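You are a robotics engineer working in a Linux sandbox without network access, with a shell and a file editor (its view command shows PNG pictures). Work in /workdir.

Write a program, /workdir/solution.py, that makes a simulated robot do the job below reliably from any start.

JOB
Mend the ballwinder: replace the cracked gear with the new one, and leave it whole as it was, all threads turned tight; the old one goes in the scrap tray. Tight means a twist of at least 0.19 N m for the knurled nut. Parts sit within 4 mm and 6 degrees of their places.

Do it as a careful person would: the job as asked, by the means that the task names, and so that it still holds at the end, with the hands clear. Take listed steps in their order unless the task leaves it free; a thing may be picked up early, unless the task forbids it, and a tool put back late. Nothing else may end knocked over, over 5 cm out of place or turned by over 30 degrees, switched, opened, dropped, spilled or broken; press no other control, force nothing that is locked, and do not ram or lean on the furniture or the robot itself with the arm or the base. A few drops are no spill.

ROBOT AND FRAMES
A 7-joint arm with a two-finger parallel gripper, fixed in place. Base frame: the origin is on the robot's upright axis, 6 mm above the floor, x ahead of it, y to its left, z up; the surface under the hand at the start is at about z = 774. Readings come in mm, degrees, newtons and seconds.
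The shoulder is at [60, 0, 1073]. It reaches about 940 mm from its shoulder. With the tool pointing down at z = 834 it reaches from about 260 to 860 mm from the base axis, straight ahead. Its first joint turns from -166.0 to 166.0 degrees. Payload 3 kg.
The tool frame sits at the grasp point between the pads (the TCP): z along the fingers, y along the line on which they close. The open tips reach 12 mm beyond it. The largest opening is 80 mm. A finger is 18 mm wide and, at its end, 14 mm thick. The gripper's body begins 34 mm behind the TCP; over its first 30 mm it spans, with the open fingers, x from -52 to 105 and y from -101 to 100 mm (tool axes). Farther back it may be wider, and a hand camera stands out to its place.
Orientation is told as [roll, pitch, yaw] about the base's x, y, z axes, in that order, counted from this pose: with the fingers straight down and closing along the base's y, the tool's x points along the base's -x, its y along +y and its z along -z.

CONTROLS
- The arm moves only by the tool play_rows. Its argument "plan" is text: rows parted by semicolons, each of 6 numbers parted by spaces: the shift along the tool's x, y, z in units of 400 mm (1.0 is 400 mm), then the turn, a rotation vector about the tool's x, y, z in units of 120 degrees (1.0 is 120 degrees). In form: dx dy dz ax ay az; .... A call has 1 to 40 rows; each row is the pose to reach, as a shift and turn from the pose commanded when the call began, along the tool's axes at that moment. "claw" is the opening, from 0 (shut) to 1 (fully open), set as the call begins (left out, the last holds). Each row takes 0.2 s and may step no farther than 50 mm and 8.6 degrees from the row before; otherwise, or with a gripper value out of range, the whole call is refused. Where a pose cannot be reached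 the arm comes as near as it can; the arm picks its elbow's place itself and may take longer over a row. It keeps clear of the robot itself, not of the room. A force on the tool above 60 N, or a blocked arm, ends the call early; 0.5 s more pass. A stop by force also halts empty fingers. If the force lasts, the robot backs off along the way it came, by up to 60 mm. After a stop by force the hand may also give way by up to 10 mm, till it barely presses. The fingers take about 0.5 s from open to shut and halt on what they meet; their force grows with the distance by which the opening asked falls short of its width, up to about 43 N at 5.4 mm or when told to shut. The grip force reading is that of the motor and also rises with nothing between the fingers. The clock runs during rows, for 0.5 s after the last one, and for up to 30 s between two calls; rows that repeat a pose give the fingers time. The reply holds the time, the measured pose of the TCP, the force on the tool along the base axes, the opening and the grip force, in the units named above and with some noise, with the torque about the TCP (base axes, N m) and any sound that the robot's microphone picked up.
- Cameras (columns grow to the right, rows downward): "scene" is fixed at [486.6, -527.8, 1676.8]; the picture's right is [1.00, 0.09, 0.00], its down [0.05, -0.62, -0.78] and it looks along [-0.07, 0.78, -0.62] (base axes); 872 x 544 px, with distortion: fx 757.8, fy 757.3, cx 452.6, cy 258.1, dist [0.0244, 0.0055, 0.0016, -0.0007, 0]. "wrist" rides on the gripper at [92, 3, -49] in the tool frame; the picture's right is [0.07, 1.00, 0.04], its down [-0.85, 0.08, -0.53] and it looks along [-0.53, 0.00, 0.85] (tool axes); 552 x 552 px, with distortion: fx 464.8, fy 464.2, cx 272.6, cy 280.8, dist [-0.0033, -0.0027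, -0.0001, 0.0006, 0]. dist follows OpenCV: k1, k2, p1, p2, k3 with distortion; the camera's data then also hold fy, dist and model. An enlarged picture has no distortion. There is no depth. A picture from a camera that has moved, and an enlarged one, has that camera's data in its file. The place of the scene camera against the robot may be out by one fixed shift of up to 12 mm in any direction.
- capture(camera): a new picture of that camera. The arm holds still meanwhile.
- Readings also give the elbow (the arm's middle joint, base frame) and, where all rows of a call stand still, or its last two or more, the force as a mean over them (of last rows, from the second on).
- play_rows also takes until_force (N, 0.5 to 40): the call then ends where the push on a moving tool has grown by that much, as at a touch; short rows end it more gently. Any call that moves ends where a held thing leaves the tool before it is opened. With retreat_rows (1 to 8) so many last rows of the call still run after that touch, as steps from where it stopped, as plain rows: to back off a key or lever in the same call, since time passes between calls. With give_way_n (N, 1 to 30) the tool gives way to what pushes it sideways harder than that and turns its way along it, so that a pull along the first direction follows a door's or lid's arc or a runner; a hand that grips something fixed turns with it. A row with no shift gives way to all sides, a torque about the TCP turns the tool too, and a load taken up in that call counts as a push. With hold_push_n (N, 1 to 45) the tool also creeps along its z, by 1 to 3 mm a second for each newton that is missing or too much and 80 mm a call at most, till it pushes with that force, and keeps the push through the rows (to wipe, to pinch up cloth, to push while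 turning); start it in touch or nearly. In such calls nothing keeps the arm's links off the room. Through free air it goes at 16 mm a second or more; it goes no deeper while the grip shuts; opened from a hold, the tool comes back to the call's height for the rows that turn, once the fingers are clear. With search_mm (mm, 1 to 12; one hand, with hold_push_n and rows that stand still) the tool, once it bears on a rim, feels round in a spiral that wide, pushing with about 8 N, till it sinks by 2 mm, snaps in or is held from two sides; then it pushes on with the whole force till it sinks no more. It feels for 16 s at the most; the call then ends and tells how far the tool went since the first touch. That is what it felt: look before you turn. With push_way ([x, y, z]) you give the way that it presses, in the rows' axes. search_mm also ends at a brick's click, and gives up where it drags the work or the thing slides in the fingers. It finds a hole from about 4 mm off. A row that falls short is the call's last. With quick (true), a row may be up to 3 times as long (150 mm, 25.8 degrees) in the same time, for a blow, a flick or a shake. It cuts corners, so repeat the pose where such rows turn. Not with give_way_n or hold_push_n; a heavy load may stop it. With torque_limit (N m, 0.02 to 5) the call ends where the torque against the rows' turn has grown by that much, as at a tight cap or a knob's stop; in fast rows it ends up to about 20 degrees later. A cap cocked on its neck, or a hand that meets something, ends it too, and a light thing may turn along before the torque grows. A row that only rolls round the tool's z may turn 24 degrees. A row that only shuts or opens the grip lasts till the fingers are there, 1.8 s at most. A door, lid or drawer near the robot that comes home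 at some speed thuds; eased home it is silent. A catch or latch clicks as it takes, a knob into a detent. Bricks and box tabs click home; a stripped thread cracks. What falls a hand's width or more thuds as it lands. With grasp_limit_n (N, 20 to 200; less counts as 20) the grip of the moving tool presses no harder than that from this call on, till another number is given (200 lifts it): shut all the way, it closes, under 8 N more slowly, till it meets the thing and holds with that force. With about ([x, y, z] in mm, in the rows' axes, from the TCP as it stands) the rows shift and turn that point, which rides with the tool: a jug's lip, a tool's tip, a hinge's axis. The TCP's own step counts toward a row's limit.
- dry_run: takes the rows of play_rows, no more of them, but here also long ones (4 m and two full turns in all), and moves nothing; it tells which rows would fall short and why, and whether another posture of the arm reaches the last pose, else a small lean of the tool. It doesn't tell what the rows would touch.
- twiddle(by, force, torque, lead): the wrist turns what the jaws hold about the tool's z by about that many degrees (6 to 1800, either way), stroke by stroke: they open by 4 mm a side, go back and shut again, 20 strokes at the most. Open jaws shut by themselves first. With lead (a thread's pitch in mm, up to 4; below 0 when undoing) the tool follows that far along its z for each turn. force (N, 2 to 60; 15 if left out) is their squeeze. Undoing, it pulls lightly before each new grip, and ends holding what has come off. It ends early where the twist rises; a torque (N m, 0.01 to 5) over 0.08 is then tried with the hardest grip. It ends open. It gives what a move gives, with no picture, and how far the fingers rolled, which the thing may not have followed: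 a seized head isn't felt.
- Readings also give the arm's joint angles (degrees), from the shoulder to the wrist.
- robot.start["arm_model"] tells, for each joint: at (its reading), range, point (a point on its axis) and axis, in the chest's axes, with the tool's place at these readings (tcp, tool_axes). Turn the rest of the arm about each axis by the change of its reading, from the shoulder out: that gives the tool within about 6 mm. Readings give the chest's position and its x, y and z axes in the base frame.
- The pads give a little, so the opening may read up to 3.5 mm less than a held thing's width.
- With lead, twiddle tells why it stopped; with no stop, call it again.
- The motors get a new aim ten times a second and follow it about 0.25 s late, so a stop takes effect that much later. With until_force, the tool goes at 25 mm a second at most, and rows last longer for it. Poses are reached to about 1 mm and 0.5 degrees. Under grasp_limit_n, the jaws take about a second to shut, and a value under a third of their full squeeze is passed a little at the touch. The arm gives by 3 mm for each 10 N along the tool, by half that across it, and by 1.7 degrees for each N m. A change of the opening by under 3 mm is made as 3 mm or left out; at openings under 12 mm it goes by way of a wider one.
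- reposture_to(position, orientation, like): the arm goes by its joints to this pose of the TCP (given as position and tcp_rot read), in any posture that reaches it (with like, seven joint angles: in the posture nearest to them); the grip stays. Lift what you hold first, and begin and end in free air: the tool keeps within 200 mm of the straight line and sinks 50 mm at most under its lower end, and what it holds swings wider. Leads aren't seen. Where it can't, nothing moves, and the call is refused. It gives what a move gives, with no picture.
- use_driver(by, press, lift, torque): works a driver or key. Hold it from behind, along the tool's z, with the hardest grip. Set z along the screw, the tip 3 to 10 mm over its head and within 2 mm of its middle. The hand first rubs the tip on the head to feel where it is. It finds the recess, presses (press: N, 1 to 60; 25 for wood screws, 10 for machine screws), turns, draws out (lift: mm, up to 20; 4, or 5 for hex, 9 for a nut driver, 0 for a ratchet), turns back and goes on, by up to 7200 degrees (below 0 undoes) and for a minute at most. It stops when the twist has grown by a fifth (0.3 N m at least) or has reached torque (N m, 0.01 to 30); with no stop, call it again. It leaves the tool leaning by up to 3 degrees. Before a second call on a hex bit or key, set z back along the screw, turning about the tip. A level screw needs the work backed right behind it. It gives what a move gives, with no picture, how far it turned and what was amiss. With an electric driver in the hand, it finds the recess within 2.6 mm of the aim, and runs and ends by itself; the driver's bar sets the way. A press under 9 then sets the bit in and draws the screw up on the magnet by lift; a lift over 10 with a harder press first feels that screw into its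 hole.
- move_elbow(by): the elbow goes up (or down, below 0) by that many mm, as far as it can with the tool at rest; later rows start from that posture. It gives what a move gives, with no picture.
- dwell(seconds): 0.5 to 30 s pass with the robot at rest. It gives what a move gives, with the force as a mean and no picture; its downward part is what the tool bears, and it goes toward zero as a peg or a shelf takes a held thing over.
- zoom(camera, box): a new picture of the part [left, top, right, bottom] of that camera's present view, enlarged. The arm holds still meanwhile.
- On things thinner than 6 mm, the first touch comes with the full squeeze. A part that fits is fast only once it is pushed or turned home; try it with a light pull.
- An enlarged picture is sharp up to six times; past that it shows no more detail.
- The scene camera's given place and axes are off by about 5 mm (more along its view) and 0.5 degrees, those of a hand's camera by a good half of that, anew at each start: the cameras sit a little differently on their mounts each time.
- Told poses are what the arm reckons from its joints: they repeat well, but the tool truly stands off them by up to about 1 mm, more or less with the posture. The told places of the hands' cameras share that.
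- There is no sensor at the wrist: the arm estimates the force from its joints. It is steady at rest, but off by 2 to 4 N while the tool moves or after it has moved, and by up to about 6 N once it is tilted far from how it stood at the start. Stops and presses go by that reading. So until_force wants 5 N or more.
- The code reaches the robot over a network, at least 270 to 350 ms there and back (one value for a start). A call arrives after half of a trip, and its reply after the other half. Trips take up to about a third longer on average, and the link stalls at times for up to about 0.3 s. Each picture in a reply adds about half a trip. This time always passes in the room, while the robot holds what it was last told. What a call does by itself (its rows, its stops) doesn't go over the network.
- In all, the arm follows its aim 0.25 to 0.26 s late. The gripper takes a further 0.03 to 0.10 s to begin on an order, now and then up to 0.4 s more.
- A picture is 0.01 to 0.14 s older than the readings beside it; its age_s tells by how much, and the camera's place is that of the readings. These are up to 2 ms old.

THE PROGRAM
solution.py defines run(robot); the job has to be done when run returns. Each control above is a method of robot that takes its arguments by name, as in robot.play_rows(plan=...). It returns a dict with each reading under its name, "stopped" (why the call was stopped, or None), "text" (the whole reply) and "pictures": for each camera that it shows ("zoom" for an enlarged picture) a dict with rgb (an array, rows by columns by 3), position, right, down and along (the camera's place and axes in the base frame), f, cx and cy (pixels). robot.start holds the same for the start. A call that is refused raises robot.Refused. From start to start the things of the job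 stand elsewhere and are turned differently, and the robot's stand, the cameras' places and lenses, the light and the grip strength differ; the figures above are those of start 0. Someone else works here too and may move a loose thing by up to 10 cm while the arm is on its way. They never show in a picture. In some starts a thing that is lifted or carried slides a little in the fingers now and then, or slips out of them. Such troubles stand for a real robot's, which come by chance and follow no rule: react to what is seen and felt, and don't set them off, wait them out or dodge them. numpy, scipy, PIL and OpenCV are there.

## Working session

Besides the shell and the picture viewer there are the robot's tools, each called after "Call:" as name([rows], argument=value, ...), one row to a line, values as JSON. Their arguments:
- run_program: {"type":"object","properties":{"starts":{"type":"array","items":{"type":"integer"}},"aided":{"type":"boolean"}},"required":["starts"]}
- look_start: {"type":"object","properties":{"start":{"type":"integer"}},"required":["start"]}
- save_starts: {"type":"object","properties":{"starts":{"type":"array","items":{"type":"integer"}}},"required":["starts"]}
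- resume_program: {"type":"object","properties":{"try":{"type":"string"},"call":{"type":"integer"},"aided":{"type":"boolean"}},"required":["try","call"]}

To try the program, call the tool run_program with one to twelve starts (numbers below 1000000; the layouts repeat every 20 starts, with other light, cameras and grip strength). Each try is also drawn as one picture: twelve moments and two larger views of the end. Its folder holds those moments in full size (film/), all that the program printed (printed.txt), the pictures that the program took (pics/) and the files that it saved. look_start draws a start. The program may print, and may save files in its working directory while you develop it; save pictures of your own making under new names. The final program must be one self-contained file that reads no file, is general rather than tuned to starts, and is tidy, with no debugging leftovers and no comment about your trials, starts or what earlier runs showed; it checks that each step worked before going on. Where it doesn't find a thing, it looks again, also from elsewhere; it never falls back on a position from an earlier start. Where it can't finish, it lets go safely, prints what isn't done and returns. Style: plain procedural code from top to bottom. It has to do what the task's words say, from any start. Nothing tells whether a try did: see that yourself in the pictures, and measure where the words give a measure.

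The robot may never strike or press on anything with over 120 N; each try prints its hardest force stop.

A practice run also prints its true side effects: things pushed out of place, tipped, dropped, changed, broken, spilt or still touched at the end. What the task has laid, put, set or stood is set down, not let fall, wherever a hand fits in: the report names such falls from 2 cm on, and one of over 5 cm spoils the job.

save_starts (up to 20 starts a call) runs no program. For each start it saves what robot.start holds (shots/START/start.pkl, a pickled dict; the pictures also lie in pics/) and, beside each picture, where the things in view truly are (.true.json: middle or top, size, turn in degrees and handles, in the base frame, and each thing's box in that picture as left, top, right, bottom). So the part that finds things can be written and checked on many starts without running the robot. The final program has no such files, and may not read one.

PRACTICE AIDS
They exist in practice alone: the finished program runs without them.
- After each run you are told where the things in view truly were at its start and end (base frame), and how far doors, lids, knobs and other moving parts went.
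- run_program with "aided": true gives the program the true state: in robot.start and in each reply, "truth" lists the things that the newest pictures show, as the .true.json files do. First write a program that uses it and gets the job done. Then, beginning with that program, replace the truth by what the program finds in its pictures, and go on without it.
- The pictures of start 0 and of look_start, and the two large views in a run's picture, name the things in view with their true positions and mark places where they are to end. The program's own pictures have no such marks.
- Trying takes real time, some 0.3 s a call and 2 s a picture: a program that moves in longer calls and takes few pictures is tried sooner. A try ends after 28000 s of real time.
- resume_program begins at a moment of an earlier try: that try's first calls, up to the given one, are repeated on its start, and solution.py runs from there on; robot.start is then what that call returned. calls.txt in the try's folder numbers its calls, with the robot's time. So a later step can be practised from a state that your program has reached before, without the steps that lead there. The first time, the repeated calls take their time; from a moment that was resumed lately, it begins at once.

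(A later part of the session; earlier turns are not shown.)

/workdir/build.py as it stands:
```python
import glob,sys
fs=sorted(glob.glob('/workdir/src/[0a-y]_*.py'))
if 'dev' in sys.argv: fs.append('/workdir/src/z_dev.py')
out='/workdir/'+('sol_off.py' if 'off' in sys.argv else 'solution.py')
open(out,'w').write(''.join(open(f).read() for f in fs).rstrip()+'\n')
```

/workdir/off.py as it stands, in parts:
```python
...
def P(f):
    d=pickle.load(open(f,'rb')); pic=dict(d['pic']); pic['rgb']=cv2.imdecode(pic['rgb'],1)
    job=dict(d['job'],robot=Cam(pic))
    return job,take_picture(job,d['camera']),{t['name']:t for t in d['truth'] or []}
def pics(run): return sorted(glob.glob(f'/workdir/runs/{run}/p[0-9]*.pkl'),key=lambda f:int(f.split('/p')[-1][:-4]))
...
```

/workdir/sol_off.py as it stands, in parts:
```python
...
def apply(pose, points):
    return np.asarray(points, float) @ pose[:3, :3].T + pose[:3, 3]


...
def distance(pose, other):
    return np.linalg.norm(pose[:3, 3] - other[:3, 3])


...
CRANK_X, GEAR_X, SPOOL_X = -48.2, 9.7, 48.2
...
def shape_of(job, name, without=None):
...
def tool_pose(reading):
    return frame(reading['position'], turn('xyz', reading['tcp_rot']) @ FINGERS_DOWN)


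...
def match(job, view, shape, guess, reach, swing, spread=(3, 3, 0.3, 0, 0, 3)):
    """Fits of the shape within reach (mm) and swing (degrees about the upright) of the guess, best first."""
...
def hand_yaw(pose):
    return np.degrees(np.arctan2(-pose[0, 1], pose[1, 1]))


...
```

```bash
cd /workdir && cat > t7.py <<'EOF'
from off import *
NAMES = {'spool': 'winding spool', 'nut': 'knurled nut', 'crank': 'crank', 'cover': 'gear cover', 'old gear': 'cracked gear', 'new gear': 'new gear'}
for r in sys.argv[1:]:
    E1=[];E2=[];seen=set()
    for f in pics(r)[10:]:
        job,v,T=P(f)
        tool=tool_pose(job['reading']); R=tool[:2,:2]; n=job['held']
        if n and n!='crank' and NAMES[n] in T and (n,len(job['fitted']),'new gear' in job['fitted']) not in seen:
            seen.add((n,len(job['fitted']),'new gear' in job['fitted']))
            e=np.array(T[NAMES[n]]['centre'][:2])-tool[:2,3]; E1.append(np.r_[e,e@R,hand_yaw(tool)])
        W=job['where']['winder']
        if distance(tool,W)<200 and 'ballwinder base' in T and not n:
            q,p=match(job,v,shape_of(job,'winder'),W,12,4)[0]
            es=[np.array(T[k]['centre'][:2])-apply(p,(x*job['scale'],0,0))[:2] for k,x,c in (('ballwinder base',11.9,1),('large gear',CRANK_X,1),('small gear',SPOOL_X,1)) if k in T]
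            e=np.mean(es,0); E2.append(np.r_[e,e@R,hand_yaw(tool)])
    for t,E in (('held',E1),('winder',E2)):
        E=np.array(E); print(r,t,len(E),'base',E[:,:2].mean(0).round(2),E[:,:2].std(0).round(2),'tool',E[:,2:4].mean(0).round(2),E[:,2:4].std(0).round(2),'yaws',E[:,4].round())
EOF
python3 t7.py 014_start0 015_start2 015_start3 015_start4 015_start5
```

```text
014_start0 held 7 base [-0.34  0.11] [0.48 0.76] tool [ 0.04 -0.09] [0.62 0.74] yaws [  47. -163.   46.    3.  -16.   38.   38.]
014_start0 winder 8 base [-0.36 -0.07] [0.35 0.58] tool [0.18 0.09] [0.54 0.5 ] yaws [ 68.   0. -52.  38. -16. -16.  38.  39.]
015_start2 held 5 base [0.26 0.5 ] [0.45 0.25] tool [-0.28  0.05] [0.65 0.28] yaws [  93. -137.   93.   60.   42.]
015_start2 winder 6 base [0.53 0.12] [0.26 0.49] tool [-0.27 -0.23] [0.55 0.43] yaws [116.  32.   6.  97.  93.  42.]
015_start3 held 8 base [ 0.45 -0.02] [0.36 0.4 ] tool [ 0.07 -0.19] [0.61 0.27] yaws [  93. -147.   93.   39.   21.   74.   75.   33.]
015_start3 winder 9 base [ 0.12 -0.39] [0.77 0.28] tool [-0.01 -0.26] [0.63 0.61] yaws [124.  36. -15.  74.  20.  21.  74.  75. -15.]
015_start4 held 8 base [-0.26 -0.11] [0.42 0.64] tool [0.4  0.23] [0.56 0.36] yaws [  86. -154.   86.   36.   16.   69.   69.   28.]
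015_start4 winder 10 base [-0.05 -0.18] [0.27 0.34] tool [ 0.08 -0.05] [0.34 0.32] yaws [110.  31. -20.  70.  16.  15.  70.  70. -20.  22.]
015_start5 held 7 base [ 0.06 -0.21] [0.67 0.59] tool [0.37 0.05] [0.73 0.43] yaws [  54. -176.   44.   12.    1.   55.   45.]
015_start5 winder 7 base [ 0.06 -0.23] [0.19 0.21] tool [-0.01 -0.21] [0.2  0.23] yaws [ 75.  -5. -36.  56.   1.   1.  55.]
```

```bash
cd /workdir && ls && wc -l src/*.py && cat build.py && cat src/a_geom.py src/b_parts.py
```

```text
all.txt
build.py
exp.py
lg.py
lib0.py
meas.py
mont.py
off.py
pics
pk.py
runs
sh.py
shots
sol_off.py
solution.py
src
start0
t1.py
t2.py
t3.py
t4.py
t5.py
t6.py
t7.py
top.py
tr.py
v
  126 src/a_geom.py
   86 src/b_parts.py
  182 src/c_vision.py
  135 src/d_motion.py
  209 src/e_look.py
  174 src/f_handle.py
   40 src/g_run.py
   71 src/z_dev.py
 1023 total
import glob,sys
fs=sorted(glob.glob('/workdir/src/[0a-y]_*.py'))
if 'dev' in sys.argv: fs.append('/workdir/src/z_dev.py')
out='/workdir/'+('sol_off.py' if 'off' in sys.argv else 'solution.py')
open(out,'w').write(''.join(open(f).read() for f in fs).rstrip()+'\n')
import cv2
import numpy as np
from scipy.optimize import least_squares
from scipy.spatial.transform import Rotation

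UP = np.array([0.0, 0.0, 1.0])
FINGERS_DOWN = np.diag([-1.0, 1.0, -1.0])


# ---------------------------------------------------------------- frames

def turn(axis, degrees):
    return Rotation.from_euler(axis, degrees, degrees=True).as_matrix()


def frame(place=(0, 0, 0), axes=np.eye(3)):
    pose = np.eye(4)
    pose[:3, :3], pose[:3, 3] = axes, place
    return pose


def level(place, yaw):
    return frame(place, turn('z', yaw))


def apply(pose, points):
    return np.asarray(points, float) @ pose[:3, :3].T + pose[:3, 3]


def nudged(pose, change):
    """The pose shifted by change[:3] (mm) and turned in place by change[3:] (degrees)."""
    spin = Rotation.from_rotvec(change[3:6], degrees=True).as_matrix()
    return frame(pose[:3, 3] + change[:3], spin @ pose[:3, :3])


def raised(pose, height):
    return frame(height * UP) @ pose


def spun(pose, degrees):
    return frame(pose[:3, 3], turn('z', degrees) @ pose[:3, :3])


def difference(pose, other):
    """The shift and turn that nudge the other pose into this one."""
    spin = Rotation.from_matrix(pose[:3, :3] @ other[:3, :3].T).as_rotvec(degrees=True)
    return np.r_[pose[:3, 3] - other[:3, 3], spin]


def distance(pose, other):
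    return np.linalg.norm(pose[:3, 3] - other[:3, 3])


def yaw_of(pose):
    return np.degrees(np.arctan2(pose[1, 0], pose[0, 0]))


def tilt_of(pose):
    return np.degrees(np.arccos(np.clip(pose[2, 2], -1, 1)))


def wrap(angle, period=360.0):
    return (angle + period / 2) % period - period / 2


def unit(vectors):
    return vectors / np.maximum(np.linalg.norm(vectors, axis=-1, keepdims=True), 1e-9)


# ---------------------------------------------------------------- shapes

def circle(radius, z, x=0.0, y=0.0):
    angles = np.linspace(0, 2 * np.pi, 36, endpoint=False)
    return np.c_[x + radius * np.cos(angles), y + radius * np.sin(angles), np.full(36, z)]


def rectangle(x0, x1, y0, y1, z):
    return np.array([[x0, y0, z], [x1, y0, z], [x1, y1, z], [x0, y1, z]], float)


def solid(low, high, creases='top side'):
    """A convex body between two outlines. Edges that aren't creases show only against the background."""
    count = len(low)
    low_next, high_next = np.roll(low, -1, 0), np.roll(high, -1, 0)
    side = unit(np.cross(low_next - low, high - low))
    up = np.tile(UP, (count, 1))
    normals = np.vstack([side, UP, -UP])
    return dict(start=np.vstack([low, high, low]), end=np.vstack([low_next, high_next, high]),
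                left=np.vstack([side, side, side]), right=np.vstack([-up, up, np.roll(side, 1, 0)]),
                crease=np.repeat([word in creases for word in ('foot', 'top', 'side')], count),
                bodies=[(normals, np.sum(normals * np.vstack([low, high[0], low[0]]), 1))])


def cone(r0, r1, z0, z1, x=0.0, y=0.0, creases='top'):
    return solid(circle(r0, z0, x, y), circle(r1, z1, x, y), creases)


def block(x0, x1, y0, y1, z0, z1, creases='top side'):
    return solid(rectangle(x0, x1, y0, y1, z0), rectangle(x0, x1, y0, y1, z1), creases)


def rim(outline):
    """The edge of a hole in a top face."""
    up = np.tile(UP, (len(outline), 1))
    return dict(start=outline, end=np.roll(outline, -1, 0), left=up, right=up,
                crease=np.ones(len(outline), bool), bodies=[])


def placed(shape, pose):
    scale = np.linalg.norm(pose[:3, 0])
    axes, place = pose[:3, :3] / scale, pose[:3, 3]
    return dict(start=apply(pose, shape['start']), end=apply(pose, shape['end']),
                left=shape['left'] @ axes.T, right=shape['right'] @ axes.T, crease=shape['crease'],
                bodies=[(normals @ axes.T, scale * reach + normals @ axes.T @ place)
                        for normals, reach in shape['bodies']])


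def joined(*shapes):
    whole = {key: np.concatenate([shape[key] for shape in shapes]) for key in shapes[0] if key != 'bodies'}
    return dict(whole, bodies=[body for shape in shapes for body in shape['bodies']])


def screen(shape):
    """The shape as something that only hides what lies behind it."""
    return {key: value if key == 'bodies' else value[:0] for key, value in shape.items()}


# ---------------------------------------------------------------- the ballwinder's parts
# Sizes are in mm for a winder of nominal size; the true scale is measured by the camera. Each part's
# frame is at the middle of its foot. The winder's is under the cover's middle, x from crank to spool.

CRANK_X, GEAR_X, SPOOL_X = -48.2, 9.7, 48.2
PIN_TOP, SPOOL_TOP = 81.0, 120.8
TOOTH_PITCH = 18.0
THREAD_LEAD = 1.0
BOARD_HEIGHT = 24.0
TABLE_HEIGHT = 774.0  # only to aim the first look


def tooth_outline(width, z):
    half = np.array([[20.5, 1.85 * width, z], [23.5, 1.6 * width, z], [26.0, 0.6 * width, z]])
    return np.vstack([half * [1, -1, 1], half[::-1]])


def tray_shape(side):
    inner = side / 2 - 10.5
    return rim(np.vstack([circle(10.5, 19, x * inner, y * inner)[np.arange(9 * k, 9 * k + 10, 3) % 36]
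                          for k, (x, y) in enumerate([(1, 1), (-1, 1), (-1, -1), (1, -1)])]))


TOOTH = joined(solid(tooth_outline(0.36, 0), tooth_outline(1, 1.9), ''),
               solid(tooth_outline(1, 1.9), tooth_outline(1, 5.7), ''),
               solid(tooth_outline(1, 5.7), tooth_outline(0.36, 7.6), ''))
GEAR_BLANK = joined(screen(cone(21, 21, 0, 7.6)), rim(circle(21, 7.6)), cone(8.6, 8.6, 7.6, 20.1, creases=''),
                    cone(8.6, 7.7, 20.1, 21), rim(circle(4, 21)))
GEAR = joined(GEAR_BLANK, *[placed(TOOTH, level((0, 0, 0), angle)) for angle in np.arange(9, 360, TOOTH_PITCH)])
COVER = joined(block(-90, 90, -42.1, 42.1, 0.5, 3), block(-5.4, 5.4, -20.2, 20.2, 3, 14.8),
               rim(circle(11.5, 3, CRANK_X)), rim(circle(11.5, 3, SPOOL_X)))
SPOOL = joined(cone(26.9, 26.9, 0, 3.7), cone(18.2, 15.4, 3.7, 74.5, creases=''), cone(15.4, 13.5, 74.5, 78.5))
CRANK = joined(block(-12.5, 12.5, -12.5, 12.5, 0, 9.5), rim(rectangle(-7.4, 7.4, -7.4, 7.4, 9.5)),
               block(-57.4, -12.5, -6.5, 6.5, 1.1, 8.8), cone(7.5, 7.5, 8.8, 32.7, -49.9, creases=''),
               cone(7.5, 5.7, 32.7, 35.5, -49.9))
NUT = joined(cone(8.1, 8.1, 0, 6.9), cone(13.6, 13.6, 6.9, 15.8, creases=''), cone(13.2, 12.5, 15.8, 17.3),
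             rim(circle(3.1, 17.3)))
CASE = joined(block(-95.4, 118.8, -45.8, 45.8, 0, 13, ''),
              block(-90, 90, -42.1, -39.4, 13, 38.2), block(-90, 90, 39.4, 42.1, 13, 38.2),
              block(-90, -87.3, -42.1, 42.1, 13, 38.2), block(87.3, 90, -42.1, 42.1, 13, 38.2),
              rim(circle(30.6, 23, CRANK_X)), screen(cone(30.6, 30.6, 15, 23, CRANK_X)),
              cone(10.6, 10.6, 23, 59, CRANK_X, creases=''), screen(cone(9.8, 8, 59, 69, CRANK_X)),
              cone(2.8, 2.8, 69, 80.5, CRANK_X, creases=''),
              cone(10.6, 10.6, 23, 41.2, SPOOL_X), cone(7.7, 7.7, 41.2, 63.3, SPOOL_X, creases=''),
              cone(7.7, 6, 63.3, 66.1, SPOOL_X), rim(circle(4, 66.1, SPOOL_X)))
YARN_GUIDE = cone(10, 10, 13, 83, 108, 30)

# seat: its place on the winder; clear: the height at which its foot is off the pin; grip: the height of the
# grasp point; width: what the pads hold there; across: the hand's yaw on it; period: a turn that leaves it alike.
GEAR_FACTS = dict(shape=GEAR_BLANK, seat=(GEAR_X, 0, 15.1), clear=40, grip=21.5, width=15.5, across=0,
                  period=TOOTH_PITCH)
PARTS = {
    'spool': dict(shape=SPOOL, seat=(SPOOL_X, 0, 42.3), clear=67, grip=62, width=31.3, across=0, period=10),
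    'nut': dict(shape=NUT, seat=(CRANK_X, 0, 69.3), clear=PIN_TOP, grip=17, width=25, across=0, period=10),
    'crank': dict(shape=CRANK, seat=(CRANK_X, 0, 59.7), clear=PIN_TOP, grip=13.5, width=23.9, across=0, period=360),
    'cover': dict(shape=COVER, seat=(0, 0, 38.4), clear=PIN_TOP, grip=16.8, width=10.5, across=90, period=360),
    'old gear': GEAR_FACTS,
    'new gear': GEAR_FACTS,
}


def drooping(degrees):
    """The crank's pose on its seat, where without the nut its arm sinks."""
    return frame((0.15 * degrees, 0, 0.15 * degrees), turn('y', -degrees))


def shape_of(job, name, without=None):
    if name != 'winder':
        return tray_shape(job['tray side']) if name == 'tray' else PARTS[name]['shape']
    shapes = {part: PARTS[part]['shape'] for part in job['fitted'] if part != without}
    if 'crank' in shapes and 'nut' not in job['fitted']:
        shapes['crank'] = placed(screen(CRANK), drooping(9))
    return joined(CASE, *[placed(shape, frame(PARTS[part]['seat'])) for part, shape in shapes.items()])


def sized(job, pose):
    return pose @ np.diag([job['scale']] * 3 + [1.0])


def on_winder(job, place):
    return job['where']['winder'] @ frame(np.array(place) * job['scale'])


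def seat_of(job, name):
    return on_winder(job, PARTS[name]['seat'])
```

```bash
cd /workdir && cat src/c_vision.py src/d_motion.py
```

```text
# ---------------------------------------------------------------- matching shapes to pictures

def tool_pose(reading):
    return frame(reading['position'], turn('xyz', reading['tcp_rot']) @ FINGERS_DOWN)


def edge_maps(image):
    """For eight directions, how much of an edge lies within two pixels of each pixel (0 to 1)."""
    dx, dy = (cv2.Sobel(image, -1, *order, scale=1 / 8) for order in ((1, 0), (0, 1)))
    slopes = [np.linalg.norm(np.cos(a) * dx + np.sin(a) * dy, axis=2) for a in np.arange(8) * np.pi / 8]
    clean = [np.maximum(slopes[k] - 1.5 * slopes[k - 4], 0).astype(np.float32) for k in range(8)]
    maps = [cv2.blur(cv2.dilate(edge ** 2 / (edge ** 2 + 12), np.ones((3, 3))), (3, 3)) for edge in clean]
    return np.pad(maps, ((0, 0), (1, 1), (1, 1)), constant_values=0.2)


def take_picture(job, camera):
    picture, reading = job['robot'].capture(camera=camera)['pictures'][camera], job['reading']
    left, _, right = np.linalg.svd(np.c_[picture['right'], picture['down'], picture['along']])
    gap = reading['gripper_width'] / 2
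    finger = solid(rectangle(-12, 12, gap - 0.5, gap + 30, -34), rectangle(-10, 10, gap - 0.5, gap + 16, 13))
    fingers = placed(joined(finger, placed(finger, level((0, 0, 0), 180))), tool_pose(reading))
    image = cv2.GaussianBlur(np.asarray(picture['rgb'], np.float32), (0, 0), 0.8)
    return dict(camera=camera, image=image, edges=edge_maps(image),
                told=frame(picture['position'], left @ right), hiding=fingers['bodies'],
                focal=np.array([picture['f'], picture.get('fy', picture['f'])]),
                centre=np.array([picture['cx'], picture['cy']]), dist=picture.get('dist', np.zeros(5)))


def eye_of(job, view):
    return view['told'] @ job['mount'] if view['camera'] == 'wrist' else view['told']


def project(job, view, points):
    eye = eye_of(job, view)
    local = (points - eye[:3, 3]) @ eye[:3, :3]
    depth = np.maximum(local[..., 2], 1.0)
    x, y = local[..., 0] / depth, local[..., 1] / depth
    k1, k2, p1, p2, _ = view['dist']
    r2 = np.minimum(x * x + y * y, 1.0)
    gain = 1 + k1 * r2 + k2 * r2 * r2 + np.clip(2 * (p1 * y + p2 * x), -0.1, 0.1)
    return np.stack([x * gain + p2 * r2, y * gain + p1 * r2], -1) * view['focal'] + view['centre']


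def in_picture(view, pixels, margin=3):
    return np.all((pixels > margin) & (pixels < np.array(view['image'].shape[1::-1]) - 1 - margin), -1)


def hidden(bodies, points, eye):
    behind = np.zeros(len(points), bool)
    for normals, reach in bodies:
        slope = (eye - points) @ normals.T
        cut = (reach - 0.1 - points @ normals.T) / np.where(abs(slope) < 1e-9, 1e-9, slope)
        behind |= np.where(slope < 0, cut, 0).max(1, initial=0) < np.where(slope >= 0, cut, 1).min(1, initial=1)
    return behind


def behind(job, view, shape, pose):
    """The same picture, knowing that this shape hides a part of it."""
    return dict(view, hiding=view['hiding'] + placed(screen(shape), sized(job, pose))['bodies'])


def in_sight(job, view, points):
    return in_picture(view, project(job, view, points)) & ~hidden(view['hiding'], points, eye_of(job, view)[:3, 3])


def colours_at(view, pixels):
    grid = pixels.astype(np.float32).reshape(len(pixels), -1, 2)
    colours = cv2.remap(view['image'], grid, None, cv2.INTER_CUBIC, borderMode=cv2.BORDER_REPLICATE)
    return colours.reshape(*pixels.shape[:-1], 3)


def outline(job, view, shape, pose, count=600, whole=False):
    """Points spread over the edges that the shape shows, and those edges' normals in the picture. Unless the
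    whole is asked for, only the points that are in the picture and not behind something else."""
    to_base = sized(job, pose)
    eye = apply(np.linalg.inv(to_base), eye_of(job, view)[:3, 3])
    left, right = (np.sum((eye - shape['start']) * shape[side], 1) > 0 for side in ('left', 'right'))
    shown = (left != right) | (left & shape['crease'])
    start, end = shape['start'][shown], shape['end'][shown]
    run_of = project(job, view, apply(to_base, end)) - project(job, view, apply(to_base, start))
    lengths = np.clip(np.linalg.norm(run_of, axis=1), 1e-6, 900)
    total = np.cumsum(lengths)
    marks = np.arange(0, total[-1], max(2.5, total[-1] / count))
    edge = np.searchsorted(total, marks)
    points = end[edge] + (start - end)[edge] * ((total[edge] - marks) / lengths[edge])[:, None]
    seen = (whole or in_sight(job, view, apply(to_base, points))) & ~hidden(shape['bodies'], points, eye)
    return points[seen], (unit(run_of)[edge, ::-1] * [-1, 1])[seen]


def search(job, view, shape, poses, shifts, keep=4):
    """The few poses, out of every pose with every shift, whose outline lies best on the picture's edges."""
    maps = view['edges']
    found = []
    for pose in poses:
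        points, normals = outline(job, view, shape, pose, 260, whole=shifts.max() > 20)
        if len(points) < 12:
            continue
        points = apply(sized(job, pose), points)
        direction = np.round(np.arctan2(normals[:, 1], normals[:, 0]) * 8 / np.pi).astype(int) % 8
        left = shifts
        for every, survivors in ((max(1, len(points) // 20), 10 + len(shifts) // 20), (1, 1)):
            pixels = (project(job, view, points[::every] + left[:, None]) + 1.5).astype(int)
            columns, rows = (np.clip(pixels[..., k], 0, maps.shape[2 - k] - 1) for k in (0, 1))
            scores = maps[direction[::every], rows, columns].mean(1)
            left = left[np.argsort(-scores)[:survivors]]
        found.append((scores.max() - 0.5 / np.sqrt(len(points)), frame(left[0]) @ pose))
    best = []
    for _, pose in sorted(found, key=lambda item: -item[0]):
        if len(best) < keep and all(np.abs((pose - other)[:3] * [25, 25, 25, 1]).max() > 3 for other in best):
            best.append(pose)
    return best


def nearest_edges(view, pixels, normals, reach):
    """How far along each normal the likeliest edge lies, and how much it is to be trusted (0 to 1)."""
    steps = np.arange(-reach - 1.5, reach + 1.6, 0.5)
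    lines = pixels[:, None] + normals[:, None] * steps[:, None]
    aside = (normals[:, ::-1] * [1, -1])[:, None]
    before, middle, after = (colours_at(view, lines + k * aside) for k in (-1, 0, 1))
    profile = (before + middle + after) / 3
    slope = np.linalg.norm(profile[:, 2:] - profile[:, :-2], axis=2)
    askew = np.linalg.norm(after - before, axis=2)[:, 2:-2] / 2
    low, peak, high = slope[:, :-2], slope[:, 1:-1], slope[:, 2:]
    strength = np.where((peak > low) & (peak >= high) & (peak > 1.7 * askew) & (peak > 1.5), peak, 0)
    offsets = steps[2:-2] + np.clip(0.25 * (low - high) / np.minimum(low - 2 * peak + high, -1e-6), -0.5, 0.5)
    choice = np.arange(len(pixels)), np.argmax(strength ** 0.6 * np.exp(-2 * (offsets / reach) ** 2), 1)
    return offsets[choice], strength[choice] ** 2 / (strength[choice] ** 2 + 9)


def fit(job, view, shape, pose, spread, axes=np.eye(3)):
    """Slides the outline onto the picture's edges; spread tells how freely each shift and turn (along the
    axes) may go. Gives the pose and the share of the outline that lies on an edge."""
    basis = np.kron(np.eye(2), axes) * np.asarray(spread, float)
    change = np.zeros(6)
    for reach in (6, 4, 3, 2, 2):
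        trials = [nudged(pose, basis @ (change + step)) for step in np.vstack([np.zeros(6), 0.01 * np.eye(6)])]
        points, normals = outline(job, view, shape, trials[0])
        if len(points) < 12:
            return pose, 0.0
        pixels = np.array([project(job, view, apply(sized(job, trial), points)) for trial in trials])
        rows = np.sum((pixels[1:] - pixels[0]) * normals, 2).T / 0.01
        offsets, trust = nearest_edges(view, pixels[0], normals, reach)
        step = np.zeros(6)
        for _ in range(5):
            weight = trust / (1 + ((offsets - rows @ step) / (0.4 * reach)) ** 2) ** 2
            step = np.linalg.solve(rows.T * weight @ rows + np.eye(6), rows.T @ (weight * offsets) - change)
        change += step
    return nudged(pose, basis @ change), float(np.mean(trust * (abs(offsets - rows @ step) < 1)))


def square_grid(half, step, first=(1, 0, 0), second=(0, 1, 0)):
    line = np.arange(-np.ceil(half / step), np.ceil(half / step) + 1) * step
    return (line[:, None, None] * np.array(first) + line[:, None] * np.array(second)).reshape(-1, 3)


def match(job, view, shape, guess, reach, swing, spread=(3, 3, 0.3, 0, 0, 3)):
    """Fits of the shape within reach (mm) and swing (degrees about the upright) of the guess, best first."""
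    step = 3.5 * np.linalg.norm(guess[:3, 3] - view['told'][:3, 3]) / view['focal'][0]
    radius = np.linalg.norm((shape['start'] @ guess[:3, :3].T)[:, :2], axis=1).max()
    turns = np.linspace(-swing, swing, 1 + 2 * int(np.ceil(np.radians(swing) * radius / (1.8 * step))))
    tiles = square_grid(max(reach - 50, 0), 100)
    poses = [nudged(guess, np.r_[tile, 0, 0, angle]) for tile in tiles for angle in turns
             if in_picture(view, project(job, view, guess[:3, 3] + tile), -60)]
    rough = search(job, view, shape, poses, square_grid(min(reach, 50), step), 2 if reach < 20 else 6)
    fits = []
    for pose, quality in (fit(job, view, shape, pose, spread) for pose in rough):
        seen, whole = (len(outline(job, view, shape, pose, whole=flag)[0]) for flag in (False, True))
        fits.append((quality * min(1, 2 * seen / whole), pose))
    return sorted(fits, key=lambda item: -item[0]) or [(0.0, guess)]


def tooth_wave(job, view, pose, radius, teeth):
    """The ripple of light along a gear's teeth, as a complex number: angle 0 if one lies on the pose's x axis."""
    angles = np.linspace(0, 2 * np.pi, 24 * teeth, endpoint=False)
    wave = 0
    for ring in (radius - 1, radius, radius + 1):
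        points = apply(sized(job, pose), np.c_[ring * np.cos(angles), ring * np.sin(angles), 0 * angles + 7.6])
        light = colours_at(view, project(job, view, points))[:, 0].clip(1).reshape(teeth, 24) ** 2
        seen = in_sight(job, view, points).reshape(teeth, 24).all(1, keepdims=True)
        wave += np.mean((seen * light / light.mean(1, keepdims=True)).ravel() * np.exp(1j * teeth * angles)) / 3
    return wave


# ---------------------------------------------------------------- moving the arm

SHOULDER = np.array([60.0, 0.0, 1073.0])
FINGERTIP = 12.0
HAND_UNDERSIDE = np.array([(x, y, -34) for x in np.linspace(-54, 112, 24) for y in np.linspace(-101, 101, 21)
                           if abs(x) < 33 or (abs(y) < 35 and not 0 < x < 60)])


class Mishap(Exception):
    """A step did not work out."""


def hand(place, yaw):
    """Fingers down, with the wrist camera looking toward yaw."""
    return frame(place, turn('z', yaw) @ FINGERS_DOWN)


def hand_yaw(pose):
    return np.degrees(np.arctan2(-pose[0, 1], pose[1, 1]))


def bearing(pose):
    return np.degrees(np.arctan2(pose[1, 3] - SHOULDER[1], pose[0, 3] - SHOULDER[0]))


def wrist_turn(pose):
    """How far the last joint is from the middle of its range, which spans some 160 degrees either way."""
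    return wrap(hand_yaw(pose) - bearing(pose) - 45)


def overreach(pose):
    wrist = pose[:3, 3] - 207 * pose[:3, 2] - SHOULDER
    return max(0.0, np.linalg.norm(wrist - 88 * unit(wrist * [1, 1, 0])) - 690)


def way(start, end, stride=40.0, twist=8.0):
    """Poses from start to end, with the wrist turning the way round that its range allows."""
    shift = end[:3, 3] - start[:3, 3]
    spin = wrist_turn(end) - wrist_turn(start) + wrap(bearing(end) - bearing(start))
    lean = difference(spun(end, -spin), start)[3:]
    count = int(np.ceil(max(np.linalg.norm(shift) / stride, (abs(spin) + np.linalg.norm(lean)) / twist, 1)))
    return [spun(nudged(start, part * np.r_[shift, lean]), part * spin) for part in np.arange(1, count + 1) / count]


def play(job, poses, **options):
    """Leads the tool through the poses. Tells whether it was stopped on the way."""
    stopped = False
    while poses and not stopped:
        steps = np.linalg.inv(job['aim']) @ np.array(poses[:40])
        spins = Rotation.from_matrix(steps[:, :3, :3]).as_rotvec(degrees=True)
        count = 1 + np.argmax(np.r_[np.linalg.norm(spins[:-1], axis=1) > 155, True])
        rows = np.c_[steps[:, :3, 3] / 400, spins / 120][:count]
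        plan = '; '.join(' '.join(f'{value:.6f}' for value in row) for row in rows)
        reading = job['reading'] = job['robot'].play_rows(plan=plan, **options)
        stopped = bool(reading['stopped']) or 'out of reach' in reading['text']
        job['aim'], poses = tool_pose(reading) if stopped else poses[count - 1], poses[count:]
        name = job['held']
        if name and reading['gripper_width'] < 0.3 * PARTS[name]['width']:
            job['held'], job['where'][name] = None, tool_pose(reading) @ job['grip']
            job['lost'].add(name)
            raise Mishap(f'the {name} slipped out of the fingers')
    return stopped


def set_jaws(job, gap, force=200):
    play(job, [job['aim']], claw=min(gap / 80, 1.0), grasp_limit_n=force)
    return job['reading']['gripper_width']


def feel(job, goal, force=8, stride=2.0):
    """Goes slowly toward the goal. Tells whether something was in the way."""
    return play(job, way(job['aim'], goal, stride), until_force=force)


def lower(job, goal, slow, beyond):
    """Comes straight down on the goal, gently for the last slow mm, and goes on until it touches or is beyond
    mm lower. Gives the height left over the goal."""
    top = raised(goal, job['aim'][2, 3] - goal[2, 3])
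    near = raised(goal, min(slow, top[2, 3] - goal[2, 3]))
    play(job, way(job['aim'], top, 5) + way(top, near, 5) + way(near, raised(goal, -beyond), 2), until_force=8)
    return job['aim'][2, 3] - goal[2, 3]


def above(job, pose):
    """The pose raised until the fingers and what they hold pass over the winder."""
    depth = FINGERTIP
    if job['held']:
        corners = apply(sized(job, pose @ job['grip']), PARTS[job['held']]['shape']['start'])
        depth = max(depth, pose[2, 3] - corners[:, 2].min())
    top = on_winder(job, shape_of(job, 'winder')['start'].max(0))[2, 3]
    return raised(pose, max(0.0, top + 18 + depth - pose[2, 3]))


def travel(job, goal, **options):
    """Straight up to a safe height, and through free air to above the goal."""
    corners = [job['aim'], above(job, job['aim']), above(job, goal)]
    poses = [pose for start, end in zip(corners, corners[1:]) if np.abs(difference(end, start)).max() > 0.01
             for pose in way(start, end)]
    play(job, poses or [job['aim']], **options)
    if job['reading']['stopped']:
        raise Mishap('the arm was stopped on its way')
    job['aim'] = nudged(job['aim'], 0.4 * difference(tool_pose(job['reading']), job['aim']))


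def obstacles(job, without):
    """The bodies that the hand has to keep off, with walls for the things that stand round the board."""
    x, y = job['board size'] / 2
    board = joined(block(-x, x, -y, y, -BOARD_HEIGHT, 0), block(-x - 300, x + 300, y + 70, y + 400, -25, 250),
                   block(-x - 300, -x - 70, -y, y + 70, -25, 120), block(x + 70, x + 300, -y, y + 70, -25, 120))
    things = [placed(board, job['board']),
              placed(joined(shape_of(job, 'winder', without), YARN_GUIDE), sized(job, job['where']['winder']))]
    things += [placed(PARTS[name]['shape'], sized(job, pose)) for name, pose in job['where'].items()
               if name in PARTS and name != without and name not in job['fitted']]
    return joined(*things)['bodies']


def crowding(bodies, pose, gap):
    """Zero for a hand that is a centimetre clear of the bodies; it grows as the hand comes nearer."""
    fingers = [(x, side * (gap / 2 + y), z) for x in (-9, 0, 9) for side in (-1, 1)
               for y, z in ((0, 12), (7, 12), (14, 12), (18, -3), (22, -18))]
    points = apply(pose, np.vstack([HAND_UNDERSIDE, fingers]))
    return sum(max(0.0, 10 - (points @ normals.T - reach).max(1).min()) ** 2 for normals, reach in bodies)


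def handiest(job, name, hands):
    """Of these poses of the hand on a part, the one with the most room and the easiest reach."""
    bodies = obstacles(job, name)
    return min(hands, key=lambda pose: crowding(bodies, pose, opening(job, name)) + 5 * overreach(pose)
               + 5 * max(0.0, abs(wrist_turn(pose)) - 150) + 0.02 * abs(wrist_turn(pose) - wrist_turn(job['aim'])))


def opening(job, name):
    return PARTS[name]['width'] * job['scale'] + (10 if name == 'nut' else 16)
```

```bash
cd /workdir && cat src/e_look.py
```

```text
# ---------------------------------------------------------------- finding things

GOOD_FIT = 0.5
ANY_WAY = (3, 3, 3, 1, 1, 3)


def overview(job, point, yaw, height):
    """A picture of the point, taken with the fingers that high over it."""
    pose = hand(point + height * UP, yaw)
    eye = pose @ job['camera']
    pose[:3, 3] += point - eye[:3, 3] - eye[:3, 2] * (point[2] - eye[2, 3]) / eye[2, 2]
    outward = (pose[:3, 3] - SHOULDER) * [1, 1, 0]
    pose[:3, 3] += unit(outward) * (max(0.0, 300 - np.linalg.norm(outward)) - 1.2 * overreach(pose))
    travel(job, pose, **({} if job['held'] else {'claw': 1.0}))
    return look(job)


def look(job):
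    """A wrist picture. What the hand holds is measured in it, since it may have slid in the fingers."""
    view, name = take_picture(job, 'wrist'), job['held']
    if not name:
        return view
    tool = tool_pose(job['reading'])
    held, shape = tool @ job['grip'], GEAR if 'gear' in name else PARTS[name]['shape']
    spread = (0.05, 0.2, 1, 0.1, 1 if name == 'crank' else 0.1, 1 if 'gear' in name else 0.2)
    fits = [fit(job, view, shape, raised(held, -slide), spread, tool[:3, :3]) for slide in np.arange(-3, 14, 1.5)]
    pose, quality = max(fits, key=lambda item: item[1] - 0.01 * distance(item[0], held))
    if quality > 0.35 and distance(pose, held) > 1:
        held = pose if name == 'crank' else raised(held, pose[2, 3] - held[2, 3])
        job['grip'] = np.linalg.inv(tool) @ held
    return behind(job, view, shape, held)


def ground_colours(job, views, points):
    """The logarithm of each point's colour, from the picture that has it nearest its middle; NaN if unseen."""
    colours, nearest = np.full(points.shape, np.nan), np.full(points.shape[:2], np.inf)
    for view in views:
        pixels = project(job, view, points)
        away = np.linalg.norm(pixels - view['centre'], axis=2)
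        better = in_sight(job, view, points.reshape(-1, 3)).reshape(away.shape) & (away < nearest)
        colours[better], nearest[better] = np.log(colours_at(view, pixels).clip(0) + 8)[better], away[better]
    return colours


def find_board(job, views, height):
    """Sets the purple board's pose (y away from the robot) and size. Tells whether it was seen."""
    points = square_grid(1100, 5).reshape(441, 441, 3) + height * UP
    red, green, blue = np.moveaxis(ground_colours(job, views, points), 2, 0)
    tint = np.nan_to_num(np.minimum(blue - green, red - green + 0.3), nan=-1)
    broad = cv2.blur(tint.clip(0, 0.3), (71, 71)) * (np.linalg.norm(points[..., :2], axis=2) < 880)
    near = np.linalg.norm(points - points.reshape(-1, 3)[np.argmax(broad)], axis=2) < 550
    purple = near & (tint > max(0.0, np.sort(tint[near])[-1500] - 0.2))
    purple = cv2.morphologyEx(purple.astype(np.uint8), cv2.MORPH_OPEN, np.ones((3, 3)))
    _, labels, stats, _ = cv2.connectedComponentsWithStats(purple)
    patch = (labels > 0) & (stats[labels, cv2.CC_STAT_AREA] > 400)
    if patch.sum() < 1500:
        return False
    middle, sides, yaw = cv2.minAreaRect(points[patch][:, :2].astype(np.float32))
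    board = level((*middle, height), yaw + 90 * (sides[1] > sides[0]))
    job['board'] = spun(board, 180 * (board[:2, 1] @ (board[:2, 3] - SHOULDER[:2]) < 0))
    job['board size'] = np.sort(sides)[::-1] + 5
    return True


def sighting(job, view, pose):
    points, normals = outline(job, view, shape_of(job, 'winder'), pose, 300)
    return view, points, normals, project(job, view, apply(sized(job, pose), points))


def first_sight(job):
    """Finds the board in the scene picture, else by looking round with the wrist, and then the winder on it."""
    start, height = job['aim'], TABLE_HEIGHT + BOARD_HEIGHT
    views = [take_picture(job, 'wrist')]
    job['camera'] = np.linalg.inv(start) @ views[0]['told']
    job['where']['winder'] = frame(height * UP)
    for aside in (0, 5, -35, 35, -70, 70):
        if aside:
            ahead = bearing(start) + aside
            views.append(overview(job, apply(level((60, 0, height), ahead), (600, 0, 0)), ahead, 350))
        if find_board(job, views if aside else [take_picture(job, 'scene')], height):
            view = overview(job, job['board'][:3, 3] + 40 * UP, bearing(job['board']) + aside, 270)
            quality, pose = max((match(job, view, shape_of(job, 'winder'), raised(job['board'], rise), 150,
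                                       180 if aside else 40, ANY_WAY)[0] for rise in (-24, -12, 0, 12, 24)),
                                key=lambda item: item[0])
            if quality > GOOD_FIT:
                job['where']['winder'] = level(pose[:3, 3], yaw_of(pose))
                return sighting(job, view, pose)
    raise Mishap('the ballwinder was not found')


def agree(job, sightings):
    """Sets the camera's seat on its bracket and the winder's size and pose so that all sightings agree."""
    winder = job['where']['winder']

    def misfit(values):
        job['mount'], job['scale'] = nudged(np.eye(4), values[:6]), 1 + values[6] / 100
        job['where']['winder'] = spun(frame(values[7:10]) @ winder, values[10])
        errors = [np.sum((project(job, view, apply(sized(job, job['where']['winder']), points)) - pixels) * normals, 1)
                  for view, points, normals, pixels in sightings]
        return np.r_[np.concatenate(errors) / 4, values[:7] / [3, 3, 3, 0.3, 0.3, 0.3, 4]]

    misfit(least_squares(misfit, np.zeros(11), loss='soft_l1').x)


def calibrate(job):
    """Looks at the winder from all round, then touches the spool's top for the true height."""
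    sightings = [first_sight(job)]
    for yaw, height, aside in ((-80, 170, 0), (-30, 160, 40), (30, 150, -40), (90, 200, 0), (160, 150, 0)):
        winder = job['where']['winder']
        view = overview(job, apply(winder, (aside, 0, 40)), bearing(winder) + yaw, height)
        quality, pose = max((match(job, view, shape_of(job, 'winder'), raised(winder, rise), 36, 2, ANY_WAY)[0]
                             for rise in (-14, -7, 0, 7, 14)), key=lambda item: item[0])
        if quality > GOOD_FIT:
            sightings.append(sighting(job, view, pose))
            agree(job, sightings)
    if len(sightings) < 5:
        raise Mishap('the ballwinder could not be measured')
    top = on_winder(job, (SPOOL_X, 0, SPOOL_TOP))
    touch = hand(top[:3, 3] + FINGERTIP * UP, yaw_of(top) + 90)
    travel(job, touch, claw=0.0)
    if not feel(job, raised(touch, -12), force=6, stride=1.5):
        raise Mishap('the spool was not felt where it was seen')
    error = job['aim'][2, 3] - touch[2, 3]
    job['where']['winder'] = raised(job['where']['winder'], error)
    job['mount'] = frame(-error * job['camera'][2, :3]) @ job['mount']
    return [view for view, *_ in sightings]


def plan_parking(job, views):
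    """Chooses places for the parts on bare table in front of the board."""
    front = -job['board size'][1] / 2
    x, y = np.meshgrid(np.arange(-350, 351, 5.0), front - np.arange(20, 160, 5.0), indexing='ij')
    points = apply(job['board'], np.stack([x, y, 0 * x - BOARD_HEIGHT], 2))
    colours = ground_colours(job, views, points)
    unlike = colours - np.nanmedian(colours[30:-30], axis=(0, 1))
    bare = (np.ptp(unlike, axis=2) < 0.4) & (abs(unlike.mean(2)) < 0.8)
    for name, wished, (left, right, depth) in (('cover', 0, (100, 100, 55)), ('spool', 190, (45, 45, 45)),
                                               ('crank', -130, (70, 25, 30)), ('nut', -240, (30, 30, 30))):
        window = np.ones(((left + right) // 5 + 1, 2 * depth // 5 + 1))
        share = cv2.filter2D(bare * 1.0, -1, window / window.size, anchor=(depth // 5, left // 5),
                             borderType=cv2.BORDER_CONSTANT)
        best = np.unravel_index(np.argmin(np.hypot(x - wished, 3 * (y - front + 80)) - 1000 * share), x.shape)
        job['parking'][name] = level(points[best], yaw_of(job['board']))
        bare &= (x < x[best] - left) | (x > x[best] + right) | (abs(y - y[best]) > depth)


def sightings_of(job, view, name, reach):
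    """Where the picture may show a thing, within reach of where it was last known; the likeliest first."""
    guess = job['where'][name]
    if name != 'winder':
        view = behind(job, view, shape_of(job, 'winder', name), job['where']['winder'])
    swing = 0 if name in PARTS and PARTS[name]['period'] < 90 else 4 if reach < 20 else 45 if name == 'tray' else 180
    found = match(job, view, shape_of(job, name), guess, reach, swing)
    if 'gear' in name:
        waves = [tooth_wave(job, view, pose, 23.3, 20) for _, pose in found]
        found = [(quality * min(1.0, abs(wave) / 0.06), spun(pose, np.degrees(np.angle(-wave)) / 20))
                 for (quality, pose), wave in zip(found, waves)]
    others = [pose for other, pose in job['where'].items() if 'gear' in name and 'gear' in other and other != name]
    return sorted([item for item in found if item[0] > GOOD_FIT and all(distance(item[1], pose) > 15 for pose in others)],
                  key=lambda item: -item[0])


def seek(job, name, views, ruled_out=()):
    """Searches these pictures for a thing, and then new ones from several sides."""
    last = job['where'][name]
    sides = [(0, 0, 0), (0, 0, 110), (130, 0, -60), (-130, 0, 60), (0, -130, 170), (0, 130, 0), (300, 0, 0), (-300, 0, 0)]
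    for number in range(len(views) + len(sides)):
        x, y, yaw = sides[number - len(views)]
        point = np.r_[last[:2, 3] + job['board'][:2, :2] @ (x, y), job['board'][2, 3]]
        view = views[number] if number < len(views) else overview(job, point, bearing(last) + yaw, 220)
        found = []
        for job['tray side'] in np.arange(72, 96, 2) / job['scale'] if name == 'tray' else [job['tray side']]:
            found += [(quality, job['tray side'], pose) for quality, pose in sightings_of(job, view, name, 250)
                      if all(distance(pose, other) > 10 for other in ruled_out)]
        if found:
            _, job['tray side'], job['where'][name] = max(found, key=lambda item: item[0])
            return
    raise Mishap(f'the {name} was not found')


def approach(job, name, hand_pose, **options):
    """Hovers over the hand's pose at a thing, until a picture from there shows that thing in place."""
    ruled_out = []
    for _ in range(8):
        before = job['where'][name]
        travel(job, hand_pose(), **options)
        view = look(job)
        found = sightings_of(job, view, name, 12)
        if found:
            job['where'][name] = found[0][1]
            if distance(before, found[0][1]) < 8:
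                return view
        else:
            seek(job, name, [view], ruled_out)
            ruled_out.append(job['where'][name])
    raise Mishap(f'the {name} could not be made out')


def survey(job):
    views = calibrate(job)
    job['board'][2, 3] = job['where']['winder'][2, 3]
    ends = [overview(job, apply(job['board'], (x, -90, 0)), yaw_of(job['board']) + 90, 360) for x in (-160, 160)]
    find_board(job, views + ends, job['board'][2, 3])
    plan_parking(job, [behind(job, view, shape_of(job, 'winder'), job['where']['winder']) for view in ends])
    for name, x, pictures in (('tray', -180, ends), ('new gear', 180, ends[::-1])):
        job['where'][name] = job['board'] @ frame((x, 0, 0))
        seek(job, name, pictures)
```

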